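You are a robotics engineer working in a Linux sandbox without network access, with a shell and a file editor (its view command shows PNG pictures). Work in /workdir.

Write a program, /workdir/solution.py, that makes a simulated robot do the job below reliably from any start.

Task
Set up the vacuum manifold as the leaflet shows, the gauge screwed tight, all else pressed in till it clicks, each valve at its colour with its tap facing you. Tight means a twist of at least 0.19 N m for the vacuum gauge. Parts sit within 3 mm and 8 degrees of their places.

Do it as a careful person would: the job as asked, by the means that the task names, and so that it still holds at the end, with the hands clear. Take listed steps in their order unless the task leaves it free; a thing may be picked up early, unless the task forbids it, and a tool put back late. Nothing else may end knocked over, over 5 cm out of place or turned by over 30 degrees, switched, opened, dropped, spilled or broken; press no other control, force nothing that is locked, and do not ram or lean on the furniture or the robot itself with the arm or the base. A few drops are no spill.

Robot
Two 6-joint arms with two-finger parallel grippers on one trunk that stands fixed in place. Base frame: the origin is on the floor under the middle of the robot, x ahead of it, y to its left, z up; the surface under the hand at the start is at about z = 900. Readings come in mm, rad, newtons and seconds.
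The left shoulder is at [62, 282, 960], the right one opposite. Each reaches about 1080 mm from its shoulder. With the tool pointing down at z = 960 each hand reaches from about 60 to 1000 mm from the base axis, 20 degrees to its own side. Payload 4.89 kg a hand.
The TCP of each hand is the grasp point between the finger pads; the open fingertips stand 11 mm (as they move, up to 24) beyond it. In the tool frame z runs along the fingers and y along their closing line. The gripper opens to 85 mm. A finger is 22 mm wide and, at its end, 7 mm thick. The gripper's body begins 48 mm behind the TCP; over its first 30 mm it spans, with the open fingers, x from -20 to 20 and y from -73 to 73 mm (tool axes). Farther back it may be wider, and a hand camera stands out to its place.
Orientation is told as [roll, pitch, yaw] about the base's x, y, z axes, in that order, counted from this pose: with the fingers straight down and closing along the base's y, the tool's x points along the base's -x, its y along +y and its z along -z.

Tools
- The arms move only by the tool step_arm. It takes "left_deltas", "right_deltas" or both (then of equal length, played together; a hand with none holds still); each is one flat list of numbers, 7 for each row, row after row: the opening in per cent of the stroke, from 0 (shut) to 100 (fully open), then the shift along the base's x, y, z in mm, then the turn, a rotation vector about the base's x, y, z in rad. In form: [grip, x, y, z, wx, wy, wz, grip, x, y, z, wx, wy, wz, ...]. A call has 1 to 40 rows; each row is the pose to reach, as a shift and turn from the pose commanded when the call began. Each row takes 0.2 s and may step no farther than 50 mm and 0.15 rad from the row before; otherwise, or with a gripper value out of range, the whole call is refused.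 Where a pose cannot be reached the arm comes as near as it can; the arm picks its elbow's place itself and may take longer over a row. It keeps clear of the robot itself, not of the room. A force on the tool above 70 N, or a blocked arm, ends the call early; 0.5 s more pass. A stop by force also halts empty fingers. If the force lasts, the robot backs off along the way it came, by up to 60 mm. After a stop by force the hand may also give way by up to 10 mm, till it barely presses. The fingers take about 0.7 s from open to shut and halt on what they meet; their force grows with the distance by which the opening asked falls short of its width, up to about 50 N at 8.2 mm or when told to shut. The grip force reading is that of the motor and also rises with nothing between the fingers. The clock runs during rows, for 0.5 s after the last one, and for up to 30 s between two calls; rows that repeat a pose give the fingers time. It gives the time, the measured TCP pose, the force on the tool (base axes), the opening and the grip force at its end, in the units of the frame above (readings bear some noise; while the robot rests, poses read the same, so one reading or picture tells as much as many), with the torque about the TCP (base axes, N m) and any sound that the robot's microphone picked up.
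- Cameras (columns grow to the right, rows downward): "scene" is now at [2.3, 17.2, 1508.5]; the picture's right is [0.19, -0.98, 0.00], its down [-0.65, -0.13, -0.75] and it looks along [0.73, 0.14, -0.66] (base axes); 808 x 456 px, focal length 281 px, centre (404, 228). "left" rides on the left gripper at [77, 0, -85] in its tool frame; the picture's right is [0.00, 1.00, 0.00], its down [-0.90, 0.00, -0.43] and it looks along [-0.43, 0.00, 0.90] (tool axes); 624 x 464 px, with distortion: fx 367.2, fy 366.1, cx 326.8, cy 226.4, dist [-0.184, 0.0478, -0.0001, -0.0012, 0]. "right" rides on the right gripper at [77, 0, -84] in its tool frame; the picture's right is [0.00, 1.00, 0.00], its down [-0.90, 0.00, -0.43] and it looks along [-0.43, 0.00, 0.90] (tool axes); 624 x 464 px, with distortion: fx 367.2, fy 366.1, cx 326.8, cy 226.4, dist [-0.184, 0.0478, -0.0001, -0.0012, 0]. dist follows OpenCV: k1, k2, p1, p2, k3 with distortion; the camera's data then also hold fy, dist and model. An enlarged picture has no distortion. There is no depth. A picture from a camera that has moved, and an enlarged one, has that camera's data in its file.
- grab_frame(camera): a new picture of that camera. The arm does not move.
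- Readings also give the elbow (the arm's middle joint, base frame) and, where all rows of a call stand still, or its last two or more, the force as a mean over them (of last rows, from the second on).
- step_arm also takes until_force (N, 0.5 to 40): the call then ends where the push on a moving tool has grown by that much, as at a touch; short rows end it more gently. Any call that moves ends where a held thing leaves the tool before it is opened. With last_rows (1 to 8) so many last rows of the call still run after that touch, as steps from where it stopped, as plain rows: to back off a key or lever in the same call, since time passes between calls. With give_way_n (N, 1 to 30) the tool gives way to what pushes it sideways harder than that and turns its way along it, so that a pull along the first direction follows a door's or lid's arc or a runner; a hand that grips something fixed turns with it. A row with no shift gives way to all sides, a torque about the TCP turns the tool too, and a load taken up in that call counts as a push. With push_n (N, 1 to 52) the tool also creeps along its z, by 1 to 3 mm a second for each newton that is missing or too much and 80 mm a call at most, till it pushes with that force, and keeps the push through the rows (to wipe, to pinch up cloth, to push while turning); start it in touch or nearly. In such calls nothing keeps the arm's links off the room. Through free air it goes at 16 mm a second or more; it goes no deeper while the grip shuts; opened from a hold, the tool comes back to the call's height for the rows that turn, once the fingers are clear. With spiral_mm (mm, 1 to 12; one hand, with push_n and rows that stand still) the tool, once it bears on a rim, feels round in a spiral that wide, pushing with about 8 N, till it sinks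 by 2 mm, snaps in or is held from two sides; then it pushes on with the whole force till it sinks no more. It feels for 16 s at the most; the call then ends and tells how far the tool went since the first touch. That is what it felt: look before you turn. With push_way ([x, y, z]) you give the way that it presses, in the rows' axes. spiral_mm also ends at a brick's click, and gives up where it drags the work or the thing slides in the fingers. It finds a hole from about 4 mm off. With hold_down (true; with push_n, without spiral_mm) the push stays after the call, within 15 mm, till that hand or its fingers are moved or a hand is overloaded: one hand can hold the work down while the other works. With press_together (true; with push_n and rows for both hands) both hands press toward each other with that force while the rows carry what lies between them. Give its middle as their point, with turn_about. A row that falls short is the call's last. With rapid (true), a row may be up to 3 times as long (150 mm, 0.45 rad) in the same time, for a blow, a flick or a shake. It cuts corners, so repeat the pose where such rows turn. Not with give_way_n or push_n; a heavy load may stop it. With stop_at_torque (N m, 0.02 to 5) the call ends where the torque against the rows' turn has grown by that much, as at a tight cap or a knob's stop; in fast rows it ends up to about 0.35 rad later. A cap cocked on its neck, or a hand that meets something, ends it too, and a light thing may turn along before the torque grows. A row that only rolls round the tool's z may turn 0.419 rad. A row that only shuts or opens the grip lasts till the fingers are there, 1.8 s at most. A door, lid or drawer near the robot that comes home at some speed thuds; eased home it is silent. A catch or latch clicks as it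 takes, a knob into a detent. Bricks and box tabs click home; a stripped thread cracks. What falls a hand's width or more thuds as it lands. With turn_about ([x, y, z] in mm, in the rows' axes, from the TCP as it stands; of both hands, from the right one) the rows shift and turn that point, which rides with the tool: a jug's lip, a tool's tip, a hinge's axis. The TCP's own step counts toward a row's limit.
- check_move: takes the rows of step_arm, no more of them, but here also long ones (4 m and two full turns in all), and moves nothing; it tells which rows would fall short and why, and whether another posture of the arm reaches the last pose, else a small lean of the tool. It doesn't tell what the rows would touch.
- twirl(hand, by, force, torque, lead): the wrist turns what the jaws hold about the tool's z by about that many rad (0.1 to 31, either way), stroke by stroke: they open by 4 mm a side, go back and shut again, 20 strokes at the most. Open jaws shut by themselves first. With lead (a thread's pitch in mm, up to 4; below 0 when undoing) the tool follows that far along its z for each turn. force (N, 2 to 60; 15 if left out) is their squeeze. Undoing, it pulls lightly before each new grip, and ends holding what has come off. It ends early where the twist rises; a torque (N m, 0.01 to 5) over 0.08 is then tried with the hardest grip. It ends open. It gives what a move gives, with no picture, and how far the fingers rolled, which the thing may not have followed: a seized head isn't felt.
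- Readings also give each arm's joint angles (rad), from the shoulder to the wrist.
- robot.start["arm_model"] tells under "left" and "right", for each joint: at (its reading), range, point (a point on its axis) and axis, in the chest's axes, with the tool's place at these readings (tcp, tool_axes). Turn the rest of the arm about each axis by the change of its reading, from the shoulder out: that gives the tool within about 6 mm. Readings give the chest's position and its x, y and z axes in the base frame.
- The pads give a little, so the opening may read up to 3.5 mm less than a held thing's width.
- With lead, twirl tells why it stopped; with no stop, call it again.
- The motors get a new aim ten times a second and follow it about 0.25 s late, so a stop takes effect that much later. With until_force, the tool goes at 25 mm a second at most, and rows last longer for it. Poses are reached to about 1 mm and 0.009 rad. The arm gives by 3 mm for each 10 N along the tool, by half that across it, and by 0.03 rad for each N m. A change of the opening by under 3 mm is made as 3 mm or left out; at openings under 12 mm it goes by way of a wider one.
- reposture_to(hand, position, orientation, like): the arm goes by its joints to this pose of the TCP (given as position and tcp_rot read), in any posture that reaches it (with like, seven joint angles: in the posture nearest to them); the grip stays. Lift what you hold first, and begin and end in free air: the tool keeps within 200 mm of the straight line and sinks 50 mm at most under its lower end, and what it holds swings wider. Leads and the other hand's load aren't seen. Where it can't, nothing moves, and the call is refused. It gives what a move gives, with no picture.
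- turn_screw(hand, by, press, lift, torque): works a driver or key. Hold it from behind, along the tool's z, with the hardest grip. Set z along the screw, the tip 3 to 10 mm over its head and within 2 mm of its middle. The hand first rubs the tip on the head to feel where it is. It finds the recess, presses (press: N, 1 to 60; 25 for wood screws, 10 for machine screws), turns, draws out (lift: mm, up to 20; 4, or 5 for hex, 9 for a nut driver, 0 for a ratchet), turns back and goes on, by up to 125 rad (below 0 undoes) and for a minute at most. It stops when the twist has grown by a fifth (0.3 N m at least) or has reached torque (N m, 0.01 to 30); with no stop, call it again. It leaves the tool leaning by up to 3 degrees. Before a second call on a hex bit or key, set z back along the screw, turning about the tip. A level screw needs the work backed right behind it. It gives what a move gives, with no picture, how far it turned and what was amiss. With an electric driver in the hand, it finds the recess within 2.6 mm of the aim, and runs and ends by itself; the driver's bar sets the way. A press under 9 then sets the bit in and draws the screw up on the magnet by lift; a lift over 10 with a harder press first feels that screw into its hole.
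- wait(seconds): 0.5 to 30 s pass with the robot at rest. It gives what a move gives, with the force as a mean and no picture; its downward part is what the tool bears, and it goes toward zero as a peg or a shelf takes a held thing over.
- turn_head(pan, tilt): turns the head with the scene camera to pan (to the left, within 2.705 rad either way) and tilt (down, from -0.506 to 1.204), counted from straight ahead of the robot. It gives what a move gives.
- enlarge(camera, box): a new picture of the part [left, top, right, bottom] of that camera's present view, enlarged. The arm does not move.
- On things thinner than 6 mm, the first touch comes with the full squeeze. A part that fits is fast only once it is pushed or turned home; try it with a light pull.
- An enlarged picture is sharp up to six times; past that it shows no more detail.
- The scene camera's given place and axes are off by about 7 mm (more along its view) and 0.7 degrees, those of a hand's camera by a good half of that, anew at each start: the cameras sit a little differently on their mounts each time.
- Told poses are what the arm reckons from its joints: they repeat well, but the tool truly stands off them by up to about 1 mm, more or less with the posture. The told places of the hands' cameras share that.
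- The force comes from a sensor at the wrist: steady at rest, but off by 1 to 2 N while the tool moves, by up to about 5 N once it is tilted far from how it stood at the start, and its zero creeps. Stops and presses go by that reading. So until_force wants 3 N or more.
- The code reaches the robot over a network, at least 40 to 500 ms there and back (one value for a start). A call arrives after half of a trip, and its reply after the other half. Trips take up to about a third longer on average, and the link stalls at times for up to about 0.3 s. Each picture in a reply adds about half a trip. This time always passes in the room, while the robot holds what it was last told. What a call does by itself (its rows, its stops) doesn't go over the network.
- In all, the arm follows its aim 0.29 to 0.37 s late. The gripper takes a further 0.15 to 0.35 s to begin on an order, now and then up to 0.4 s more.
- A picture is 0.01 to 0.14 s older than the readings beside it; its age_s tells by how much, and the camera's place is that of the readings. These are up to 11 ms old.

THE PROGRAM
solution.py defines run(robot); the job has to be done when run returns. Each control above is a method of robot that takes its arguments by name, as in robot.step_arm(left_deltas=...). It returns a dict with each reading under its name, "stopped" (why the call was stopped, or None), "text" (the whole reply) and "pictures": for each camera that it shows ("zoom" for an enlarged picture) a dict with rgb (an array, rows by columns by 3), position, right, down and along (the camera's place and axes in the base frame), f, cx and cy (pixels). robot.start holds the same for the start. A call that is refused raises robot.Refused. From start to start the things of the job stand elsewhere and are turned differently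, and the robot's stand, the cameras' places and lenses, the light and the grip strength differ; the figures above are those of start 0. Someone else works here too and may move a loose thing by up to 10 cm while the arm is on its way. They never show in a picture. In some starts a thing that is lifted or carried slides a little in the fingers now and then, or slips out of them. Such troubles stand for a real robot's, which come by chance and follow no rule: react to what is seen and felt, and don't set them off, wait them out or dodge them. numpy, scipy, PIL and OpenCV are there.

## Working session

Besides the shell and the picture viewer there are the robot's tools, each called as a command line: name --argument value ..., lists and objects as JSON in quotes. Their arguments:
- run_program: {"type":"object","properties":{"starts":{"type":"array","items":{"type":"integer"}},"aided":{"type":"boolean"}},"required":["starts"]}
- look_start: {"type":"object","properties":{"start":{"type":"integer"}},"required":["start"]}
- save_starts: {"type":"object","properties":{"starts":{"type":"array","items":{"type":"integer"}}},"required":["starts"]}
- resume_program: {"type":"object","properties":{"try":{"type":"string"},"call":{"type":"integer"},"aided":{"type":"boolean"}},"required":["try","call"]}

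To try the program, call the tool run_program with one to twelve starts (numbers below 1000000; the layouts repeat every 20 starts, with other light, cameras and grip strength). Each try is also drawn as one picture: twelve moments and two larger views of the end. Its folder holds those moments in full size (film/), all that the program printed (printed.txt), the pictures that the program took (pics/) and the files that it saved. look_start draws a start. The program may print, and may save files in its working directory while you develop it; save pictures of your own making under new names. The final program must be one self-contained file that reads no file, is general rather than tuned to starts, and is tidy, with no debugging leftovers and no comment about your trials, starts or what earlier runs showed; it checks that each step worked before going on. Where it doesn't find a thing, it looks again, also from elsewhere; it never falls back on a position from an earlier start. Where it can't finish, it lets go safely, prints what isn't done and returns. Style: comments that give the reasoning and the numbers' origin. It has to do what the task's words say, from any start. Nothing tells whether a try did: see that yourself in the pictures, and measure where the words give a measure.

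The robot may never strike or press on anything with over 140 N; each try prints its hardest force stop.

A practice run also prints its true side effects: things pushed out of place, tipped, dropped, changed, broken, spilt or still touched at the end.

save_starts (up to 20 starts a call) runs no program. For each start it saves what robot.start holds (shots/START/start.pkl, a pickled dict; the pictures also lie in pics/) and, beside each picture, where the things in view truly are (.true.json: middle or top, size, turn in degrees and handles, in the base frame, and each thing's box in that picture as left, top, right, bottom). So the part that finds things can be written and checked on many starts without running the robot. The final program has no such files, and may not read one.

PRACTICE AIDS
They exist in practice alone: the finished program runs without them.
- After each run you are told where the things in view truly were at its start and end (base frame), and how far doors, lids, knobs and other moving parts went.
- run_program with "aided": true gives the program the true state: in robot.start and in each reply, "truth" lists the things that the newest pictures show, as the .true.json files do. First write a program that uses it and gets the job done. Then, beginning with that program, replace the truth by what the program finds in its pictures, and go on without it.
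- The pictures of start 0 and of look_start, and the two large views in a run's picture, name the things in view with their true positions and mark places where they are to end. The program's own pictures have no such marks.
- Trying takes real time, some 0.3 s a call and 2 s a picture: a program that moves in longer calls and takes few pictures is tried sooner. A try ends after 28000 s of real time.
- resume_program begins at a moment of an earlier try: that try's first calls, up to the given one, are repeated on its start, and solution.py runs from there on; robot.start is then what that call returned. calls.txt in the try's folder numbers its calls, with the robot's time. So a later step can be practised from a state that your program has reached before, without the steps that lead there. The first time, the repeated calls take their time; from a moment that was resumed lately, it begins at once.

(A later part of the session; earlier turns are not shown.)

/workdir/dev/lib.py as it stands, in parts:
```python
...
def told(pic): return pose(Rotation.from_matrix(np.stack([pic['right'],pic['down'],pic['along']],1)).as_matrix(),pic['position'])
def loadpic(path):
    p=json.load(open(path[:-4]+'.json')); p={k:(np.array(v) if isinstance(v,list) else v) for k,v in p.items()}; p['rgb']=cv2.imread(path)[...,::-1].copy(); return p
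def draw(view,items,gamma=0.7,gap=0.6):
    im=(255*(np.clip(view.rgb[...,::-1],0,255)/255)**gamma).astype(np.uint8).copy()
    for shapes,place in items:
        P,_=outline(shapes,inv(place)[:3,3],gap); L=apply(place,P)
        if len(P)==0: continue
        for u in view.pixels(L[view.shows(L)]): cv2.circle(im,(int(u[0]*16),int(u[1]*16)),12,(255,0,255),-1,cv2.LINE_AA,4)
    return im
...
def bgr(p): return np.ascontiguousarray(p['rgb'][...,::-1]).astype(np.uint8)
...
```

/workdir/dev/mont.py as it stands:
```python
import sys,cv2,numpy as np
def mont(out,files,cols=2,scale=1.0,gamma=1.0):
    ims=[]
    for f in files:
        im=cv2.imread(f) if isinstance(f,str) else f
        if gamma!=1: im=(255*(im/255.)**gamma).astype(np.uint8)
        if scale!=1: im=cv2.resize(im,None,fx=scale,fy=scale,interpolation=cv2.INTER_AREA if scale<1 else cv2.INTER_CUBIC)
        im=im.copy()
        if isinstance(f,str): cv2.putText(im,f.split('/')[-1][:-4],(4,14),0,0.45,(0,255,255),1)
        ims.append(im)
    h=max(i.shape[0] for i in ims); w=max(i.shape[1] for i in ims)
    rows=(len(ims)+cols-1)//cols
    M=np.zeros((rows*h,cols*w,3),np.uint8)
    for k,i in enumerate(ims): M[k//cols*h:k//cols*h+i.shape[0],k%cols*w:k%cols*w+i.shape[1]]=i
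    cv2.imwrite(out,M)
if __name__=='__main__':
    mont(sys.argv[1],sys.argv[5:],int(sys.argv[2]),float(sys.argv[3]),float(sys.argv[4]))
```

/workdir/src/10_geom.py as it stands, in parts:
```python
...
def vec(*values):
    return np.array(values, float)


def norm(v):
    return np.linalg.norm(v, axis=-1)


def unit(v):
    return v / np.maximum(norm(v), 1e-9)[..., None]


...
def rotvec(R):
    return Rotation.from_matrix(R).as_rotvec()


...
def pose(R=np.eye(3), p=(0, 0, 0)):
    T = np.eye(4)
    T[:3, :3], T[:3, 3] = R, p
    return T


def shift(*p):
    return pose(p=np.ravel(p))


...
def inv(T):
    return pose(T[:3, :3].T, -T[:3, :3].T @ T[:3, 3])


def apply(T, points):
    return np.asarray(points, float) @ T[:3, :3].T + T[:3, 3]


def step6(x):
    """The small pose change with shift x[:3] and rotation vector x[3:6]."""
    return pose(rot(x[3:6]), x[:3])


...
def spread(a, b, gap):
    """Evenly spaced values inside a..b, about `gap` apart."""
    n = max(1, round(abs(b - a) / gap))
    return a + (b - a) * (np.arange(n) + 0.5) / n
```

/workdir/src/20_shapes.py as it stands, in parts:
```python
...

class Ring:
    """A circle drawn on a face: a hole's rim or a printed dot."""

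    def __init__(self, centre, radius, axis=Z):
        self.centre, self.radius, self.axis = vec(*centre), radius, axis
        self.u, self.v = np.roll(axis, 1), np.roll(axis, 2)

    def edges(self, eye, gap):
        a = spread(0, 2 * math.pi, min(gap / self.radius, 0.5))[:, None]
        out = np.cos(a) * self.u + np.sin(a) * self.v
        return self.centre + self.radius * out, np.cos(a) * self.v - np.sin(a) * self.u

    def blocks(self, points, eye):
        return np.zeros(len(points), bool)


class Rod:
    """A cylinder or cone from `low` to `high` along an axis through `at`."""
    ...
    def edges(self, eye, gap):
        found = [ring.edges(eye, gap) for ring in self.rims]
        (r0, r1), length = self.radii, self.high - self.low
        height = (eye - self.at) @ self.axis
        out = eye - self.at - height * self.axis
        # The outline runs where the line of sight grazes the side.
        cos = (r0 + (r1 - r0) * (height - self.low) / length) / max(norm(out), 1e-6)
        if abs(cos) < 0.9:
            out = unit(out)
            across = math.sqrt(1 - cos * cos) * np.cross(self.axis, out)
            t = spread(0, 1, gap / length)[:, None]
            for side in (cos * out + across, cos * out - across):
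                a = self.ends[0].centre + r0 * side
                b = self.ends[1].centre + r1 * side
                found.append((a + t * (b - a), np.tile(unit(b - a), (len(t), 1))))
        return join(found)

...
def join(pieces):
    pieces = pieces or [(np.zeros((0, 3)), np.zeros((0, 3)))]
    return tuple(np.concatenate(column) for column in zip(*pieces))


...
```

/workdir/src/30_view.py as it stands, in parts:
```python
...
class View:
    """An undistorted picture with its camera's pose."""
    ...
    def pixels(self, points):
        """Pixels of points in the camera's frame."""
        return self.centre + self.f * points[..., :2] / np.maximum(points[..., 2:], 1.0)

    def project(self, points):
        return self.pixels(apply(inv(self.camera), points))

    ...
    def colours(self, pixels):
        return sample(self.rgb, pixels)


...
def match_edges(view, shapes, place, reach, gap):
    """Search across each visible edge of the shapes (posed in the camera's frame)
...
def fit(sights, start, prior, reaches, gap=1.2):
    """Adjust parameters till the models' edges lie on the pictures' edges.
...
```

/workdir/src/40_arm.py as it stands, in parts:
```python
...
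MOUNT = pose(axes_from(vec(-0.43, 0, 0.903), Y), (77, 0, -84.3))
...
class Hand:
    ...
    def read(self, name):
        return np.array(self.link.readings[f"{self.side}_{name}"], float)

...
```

View /workdir/v/a.png

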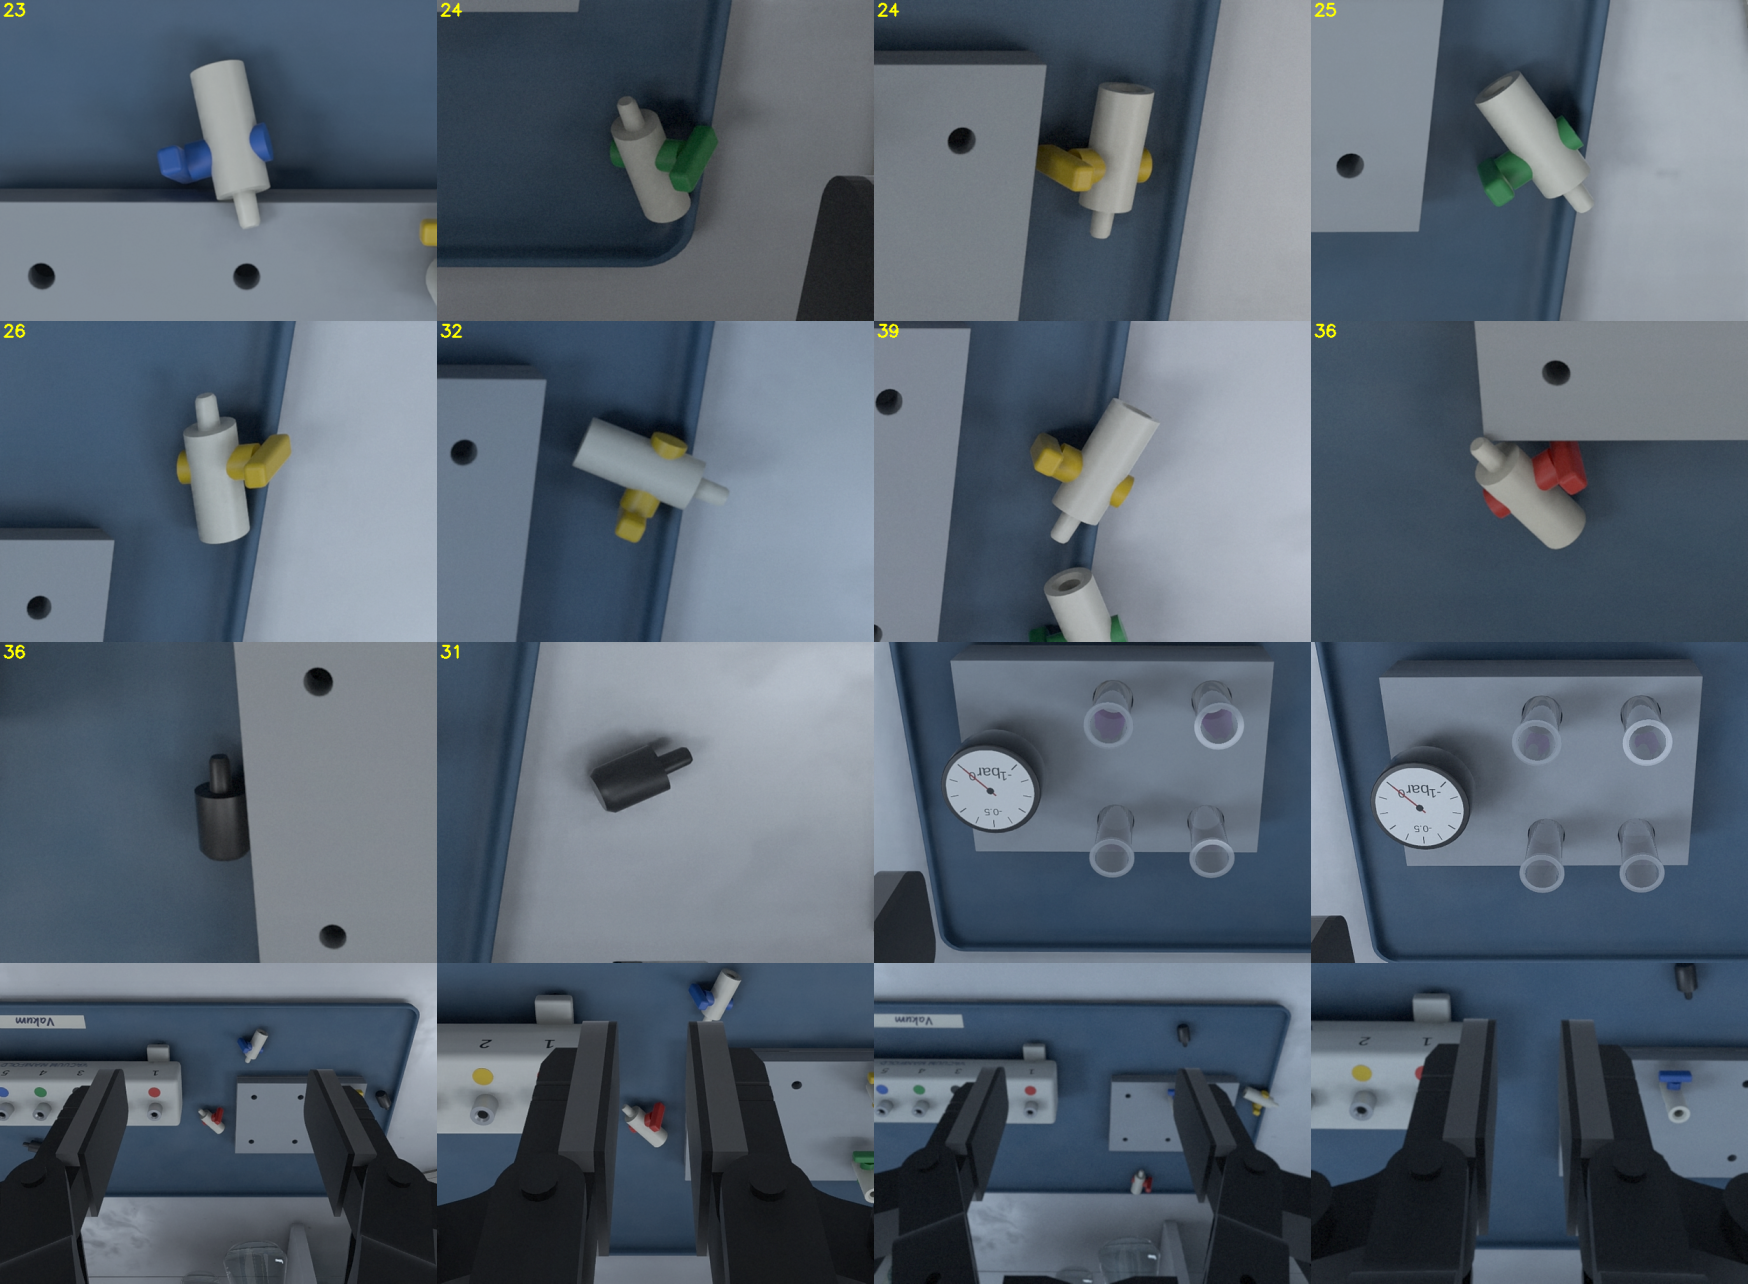

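```bash
cd /workdir; python3 - <<'E'
s=open('src/20_shapes.py').read()
s=s.replace('''class Ring:
    """A circle drawn''','''class Line:
    """A straight edge."""

    def __init__(self, a, b):
        self.a, self.b = vec(*a), vec(*b)

    def edges(self, eye, gap):
        t = spread(0, 1, gap / norm(self.b - self.a))[:, None]
        return self.a + t * (self.b - self.a), np.tile(unit(self.b - self.a), (len(t), 1))

    def blocks(self, points, eye):
        return np.zeros(len(points), bool)


class Ring:
    """A circle drawn''')
s=s.replace('''                a = self.ends[0].centre + r0 * side
                b = self.ends[1].centre + r1 * side
                found.append((a + t * (b - a), np.tile(unit(b - a), (len(t), 1))))
''','''                found.append(Line(self.ends[0].centre + r0 * side,
                                  self.ends[1].centre + r1 * side).edges(eye, gap))
''').replace('''            t = spread(0, 1, gap / length)[:, None]
''','')
open('src/20_shapes.py','w').write(s)
E
cat > /tmp/a.py <<'E'
exec(open('dev/lib.py').read())
PORTS=[vec(0,100-40*i,0) for i in range(6)]
MAN=[Rod(-12,0,7.5,at=p,rims=(1,)) for p in PORTS]+[Ring(p,4.56) for p in PORTS]+[Ring(p+[-21,0,-11.8],6.45) for p in PORTS]+[Rod(-12,0,10.4,at=(0,-149,0),rims=(1,)),Ring((0,-149,0),6.66)]
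def tipz(w): return 11+math.sqrt(57.5**2-(37-(85.3-w)/2)**2)-44
def pads(w,g):
    t=tipz(w)+g[0]; out=[]
    for s in(-1,1):
        a,b=s*(w/2+g[1]),s*(w/2+7.3+g[2])
        out+=[Line((-6,a,t),(6,a,t)),Line((-11+g[3],a,t-34),(-11+g[3],a,t-5)),Line((11+g[4],b,t-35),(11+g[4],b,t-5)),
              Line((10.4,a+s*.7,t-1.8+g[5]),(10.4,b-s*.7,t-1.8+g[5])),Line((11,a+s*1.5,t-37.5+g[6]),(11,b-s*.7,t-37.5+g[6]))]
    return out
sets=[];ims=[]
for s in (0,5):
    L=pickle.load(open(f'runs/005_start{s}/log.pkl','rb')); c={0:vec(611,145,964),5:vec(661,145,964)}[s]
    for h in('left','right'):
        E=[e for e in L if e['h']==h and e['tag']=='man']; V=[View(e['pic'],pose(e['R'],e['p'])@MOUNT) for e in E]
        S=[(v,MAN,(lambda x,v=v,k=k:inv(v.camera@step6(x[:6]))@shift(c+x[12+3*k:15+3*k])@step6(x[6:12]))) for k,v in enumerate(V)]
        x,a=fit(S,np.zeros(12+3*len(V)),lambda x:x/np.r_[[5]*3,[.01]*3,[3]*3,[.01]*3,[.5]*3*len(V)],(8,6,4,3,2,1.5,1,.7,.5,.5))
        print(s,h,x[:3],x[3:6]*57.3,x[6:9],np.round(a,2)); M=MOUNT@step6(x[:6])
        for e in L:
            if e['h']==h and e['tag']=='fing' and 5<e['w']<60:
                v=View(e['pic'],M); sets.append((v,e['w'],M)); ims.append(draw(v,[(pads(e['w'],np.zeros(7)),inv(M))],gamma=0.55,gap=2))
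pickle.dump(sets,open('/tmp/sets.pkl','wb')) if 0 else pickle.dump([(dict(rgb=v.rgb,f=v.f,cx=v.centre[0]+.5,cy=v.centre[1]+.5),w,M) for v,w,M in sets],open('/tmp/sets.pkl','wb'))
mont('v/a.png',ims,4,0.7)
E
python3 /tmp/a.py
```

```text
0 left [ 0.39  3.67 -6.25] [-0.29  0.03  0.14] [-0.01  0.05  0.19] [0.72 0.67 0.76 0.6  0.76 0.76 0.82 0.68]
0 right [3.87 3.53 1.75] [ 0.02 -0.06 -0.07] [ 0.18  0.2  -0.17] [0.79 0.82 0.82 0.72 0.82 0.83 0.88 0.79]
5 left [-0.92  1.6   4.97] [-0.24  0.01 -0.24] [0.02 0.48 0.39] [0.82 0.79 0.81 0.76 0.83 0.81 0.86 0.78]
5 right [-0.08  1.26  3.61] [ 0.25 -0.14 -0.34] [-0.07 -0.05  0.64] [0.81 0.83 0.78 0.74 0.78 0.8  0.83 0.76]
```

View /workdir/v/a.png

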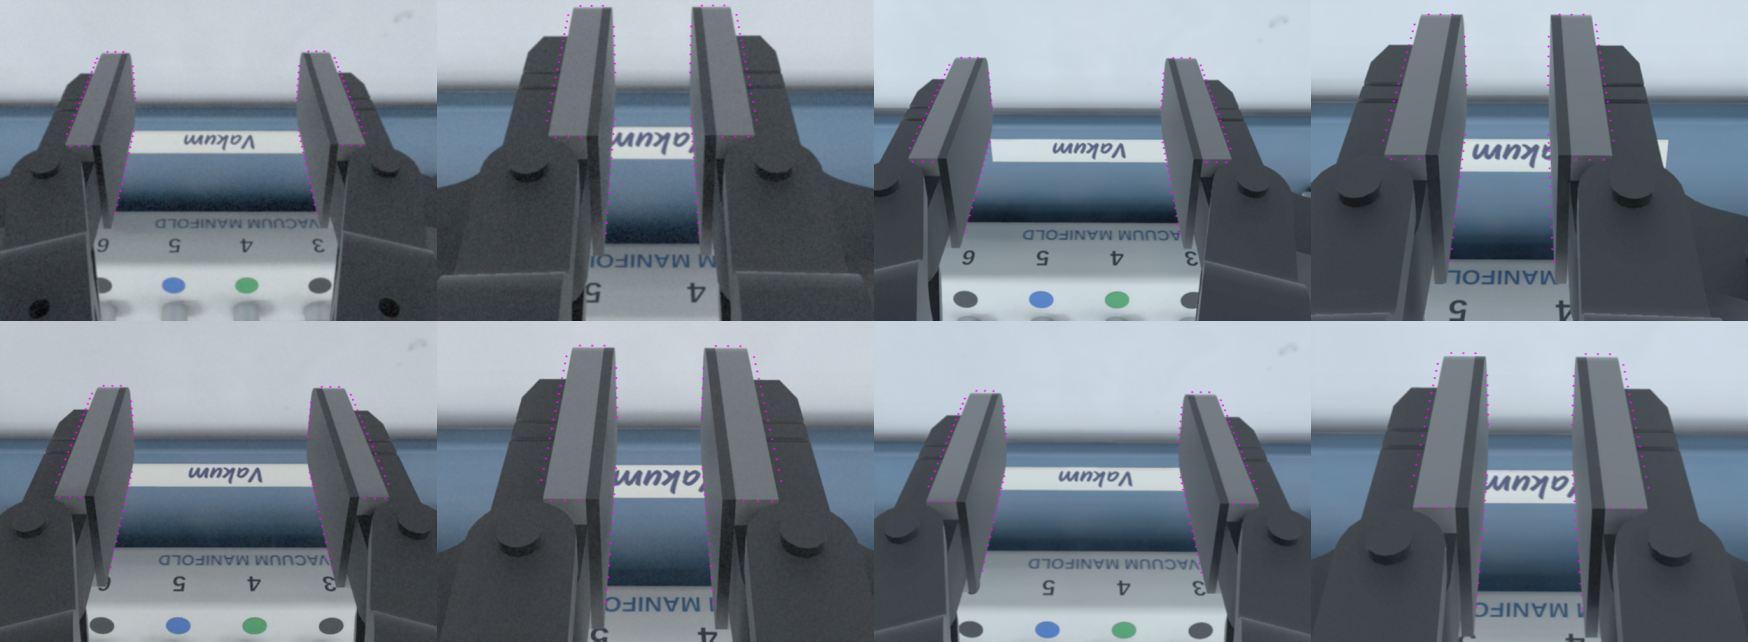

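```bash
cd /workdir; cat > /tmp/b.py <<'E'
exec(open('dev/lib.py').read())
from scipy.optimize import least_squares
def tipz(w): return 11+math.sqrt(57.5**2-(37-(85.3-w)/2)**2)-44
def pads(w,g):
    t=tipz(w); out=[]
    for s in(-1,1):
        a=w/2
        out+=[Line((-11,s*(a+g[0]),t-34),(-11,s*(a+g[1]),t-5)),Line((11,s*(a+g[2]),t-35),(11,s*(a+g[3]),t-5)),
              Line((10.4,s*(a+.7),t+g[4]),(10.4,s*(a+5.6),t+g[4])),Line((11,s*(a+2.2),t+g[5]),(11,s*(a+6.6),t+g[5]))]
    return out
sets=[(View(p,M),w,M) for p,w,M in pickle.load(open('/tmp/sets.pkl','rb'))]
g=vec(0,0,7.3,6.5,-1.8,-37.5)
for reach in (1,.7,.5,.4):
    ms=[match_edges(v,pads(w,g),inv(M),reach,1.0) for v,w,M in sets]
    from scipy.spatial import cKDTree
    idx=[cKDTree(join([s.edges(M[:3,3],1.0) for s in pads(w,g)])[0]).query(m[0])[1] for (v,w,M),m in zip(sets,ms)]
    cnt=[[len(s.edges(Z,1.0)[0]) for s in pads(w,g)] for v,w,M in sets]
    def res(x):
        r=[x[6:]/0.4*0.3]
        for k,((v,w,M),m,i) in enumerate(zip(sets,ms,idx)):
            P=np.concatenate([s.a+((np.arange(n)+.5)/n)[:,None]*(s.b-s.a) for s,n in zip(pads(w,x[:6]),cnt[k])])[i]
            r.append(((v.pixels(apply(inv(M)@shift(x[6+k//2*3:9+k//2*3]),P))-m[2])*m[1]).sum(1)*m[4]*np.sqrt(m[3]))
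        return np.concatenate(r)
    o=least_squares(res,np.r_[g,np.zeros(12)],loss='cauchy',f_scale=.15); g=o.x[:6]; print(g,o.x[6:],np.median(abs(o.fun)))
for k in range(0,8,2):
    S=[(v,pads(w,g),lambda x:inv(MOUNT@step6(x[:6]))) for v,w,M in sets[k:k+2]]; M=sets[k][2]
    x0=np.r_[(inv(MOUNT)@M)[:3,3]+[1,-1,2],0,0,0]
    x,a=fit(S,x0,lambda x:x/np.r_[[5]*3,[.005]*3],(2,1.5,1,.7,.5,.4,.4),gap=1)
    Me=MOUNT@step6(x); print('err at tips',apply(Me@inv(M),vec(0,0,20))-[0,0,20],'at 60',apply(Me@inv(M),vec(0,0,70))-[0,0,70],np.round(a,2),x[3:]*57.3,rotvec((inv(MOUNT)@M)[:3,:3])*57.3)
E
python3 /tmp/b.py
```

```text
[  0.03   0.07   6.66   6.61  -2.54 -37.26] [ 0.25 -0.05 -0.23  0.39  0.06  0.07 -0.1  -0.08  0.19  0.15  0.04 -0.51] 0.024483522716234697
[  0.04   0.07   6.67   6.61  -2.59 -37.31] [ 0.25 -0.05 -0.17  0.42  0.06  0.09 -0.11 -0.08  0.26  0.13  0.04 -0.42] 0.02465588642320525
[  0.03   0.07   6.67   6.61  -2.6  -37.31] [ 0.25 -0.05 -0.17  0.42  0.06  0.09 -0.11 -0.08  0.26  0.13  0.04 -0.43] 0.024107116486172017
[  0.03   0.07   6.67   6.61  -2.67 -37.42] [ 0.25 -0.05 -0.07  0.42  0.06  0.08 -0.11 -0.08  0.37  0.12  0.04 -0.32] 0.0232756291493863
err at tips [-0.2   0.04  5.42] at 60 [-0.    0.02  5.42] [0.71 0.74] [-0.07 -0.01  0.17] [-0.29  0.03  0.14]
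err at tips [-0.38 -0.07 -0.16] at 60 [-0.28 -0.06 -0.16] [0.94 0.91] [ 0.14 -0.01 -0.16] [ 0.02 -0.06 -0.07]
err at tips [ 0.11  0.09 -0.38] at 60 [ 0.09  0.1  -0.38] [0.93 0.89] [-0.26  0.   -0.2 ] [-0.24  0.01 -0.24]
err at tips [-0.15 -0.02  0.31] at 60 [-0.2   0.02  0.31] [0.94 0.92] [ 0.19 -0.1  -0.3 ] [ 0.25 -0.14 -0.34]
```

```bash
cd /workdir; cat > /tmp/c.py <<'E'
exec(open('dev/lib.py').read())
MM={'left':MOUNT@step6(np.r_[.39,3.67,-6.25,np.radians([-.29,.03,.14])]),'right':MOUNT@step6(np.r_[3.87,3.53,1.75,np.radians([.02,-.06,-.07])])}
print(open('runs/003_start0/calls.txt').read()[-900:])
ims=[]
def V(n):
    p=loadpic(f'runs/003_start0/pics/{n:03d}_zoom.png'); return View(p,told(p)@inv(MOUNT)@MM['right'])
def gauge(g): return [Rod(-g[2],0,g[0],rims=(1,)),Ring((0,0,0),g[1])]
def col(g): return [Ring((0,0,0),g[0]),Ring((0,0,0),g[1]),Rod(-39,-2,g[2],rims=())]
for make,g0,c,ns in ((gauge,[24,21.5,26],vec(657,-248,972),(37,40)),(col,[11,8,9],vec(622,-140,977),(42,45))):
    Vs=[V(n) for n in ns]; g=np.array(g0,float)
    S=[(v,make(g),lambda x,v=v,k=k:inv(v.camera)@shift(c+x[3*k:3*k+3])) for k,v in enumerate(Vs)]
    x,a=fit(S,np.zeros(6),lambda x:x/[2,2,.1,2,2,.1],(3,2,1.5,1,.7,.5)); print(x,a)
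    for v,sh,f in S:
        # radial profile of edges on the top plane
        T=v.camera@f(x); r=np.arange(5,27,.05); an=np.linspace(0,6.28,90)
        P=apply(T,np.stack([r[None]*np.cos(an)[:,None],r[None]*np.sin(an)[:,None],0*r[None]*an[:,None]],-1))
        pr=v.colours(v.project(P)).mean(-1); d=np.median(np.gradient(pr,axis=1),0)
        pk=[i for i in range(2,len(r)-2) if abs(d[i])>=abs(d[i-2:i+3]).max() and abs(d[i])>.25]; print([(round(r[i],2),round(float(d[i]),1)) for i in pk])
        ims.append(draw(v,[(sh,f(x))],gap=1.5))
for n in (76,82,102):
    p=loadpic(f'runs/006_start0/pics/{n:03d}_zoom.png'); ims.append(bgr(p))
ims.append(cv2.imread('runs/006_start0/pics/010_right.png'))
mont('v/a.png',ims,4,0.7)
E
python3 /tmp/c.py
```

```text
1 1.8 s step_arm
2 3.6 s turn_head
3 6.3 s step_arm
4 6.8 s enlarge
5 7.4 s enlarge
6 8.1 s enlarge
7 9.0 s enlarge
8 12.5 s step_arm
9 13.1 s enlarge
10 15.4 s step_arm
11 15.9 s enlarge
12 18.4 s step_arm
13 19.1 s enlarge
14 21.6 s step_arm
15 22.1 s enlarge
16 24.7 s step_arm
17 25.1 s enlarge
18 27.4 s step_arm
19 28.0 s enlarge
20 30.2 s step_arm
21 30.7 s enlarge
22 33.0 s step_arm
23 33.5 s enlarge
24 36.6 s step_arm
25 39.5 s step_arm
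26 40.0 s enlarge
27 42.7 s step_arm
28 43.1 s enlarge
29 45.8 s step_arm
30 46.3 s enlarge
31 48.8 s step_arm
32 49.3 s enlarge
33 51.8 s step_arm
34 52.3 s enlarge
35 54.8 s step_arm
36 55.2 s enlarge

[ 0.33 -1.12 -0.04  0.99 -1.06 -0.06] [0.5425846248315358, 0.5560678973919361]
[(np.float64(20.95), -7.9), (np.float64(21.3), -5.7), (np.float64(23.2), -0.9), (np.float64(23.7), 4.2), (np.float64(23.95), 2.5)]
[(np.float64(21.05), -11.3), (np.float64(23.25), 1.7)]
[-0.97  0.24  0.   -0.16 -0.98  0.02] [0.34622517283522874, 0.5481510928614746]
[(np.float64(7.45), 0.3), (np.float64(7.7), 0.3)]
[(np.float64(8.25), 1.7), (np.float64(11.15), -2.2)]
```

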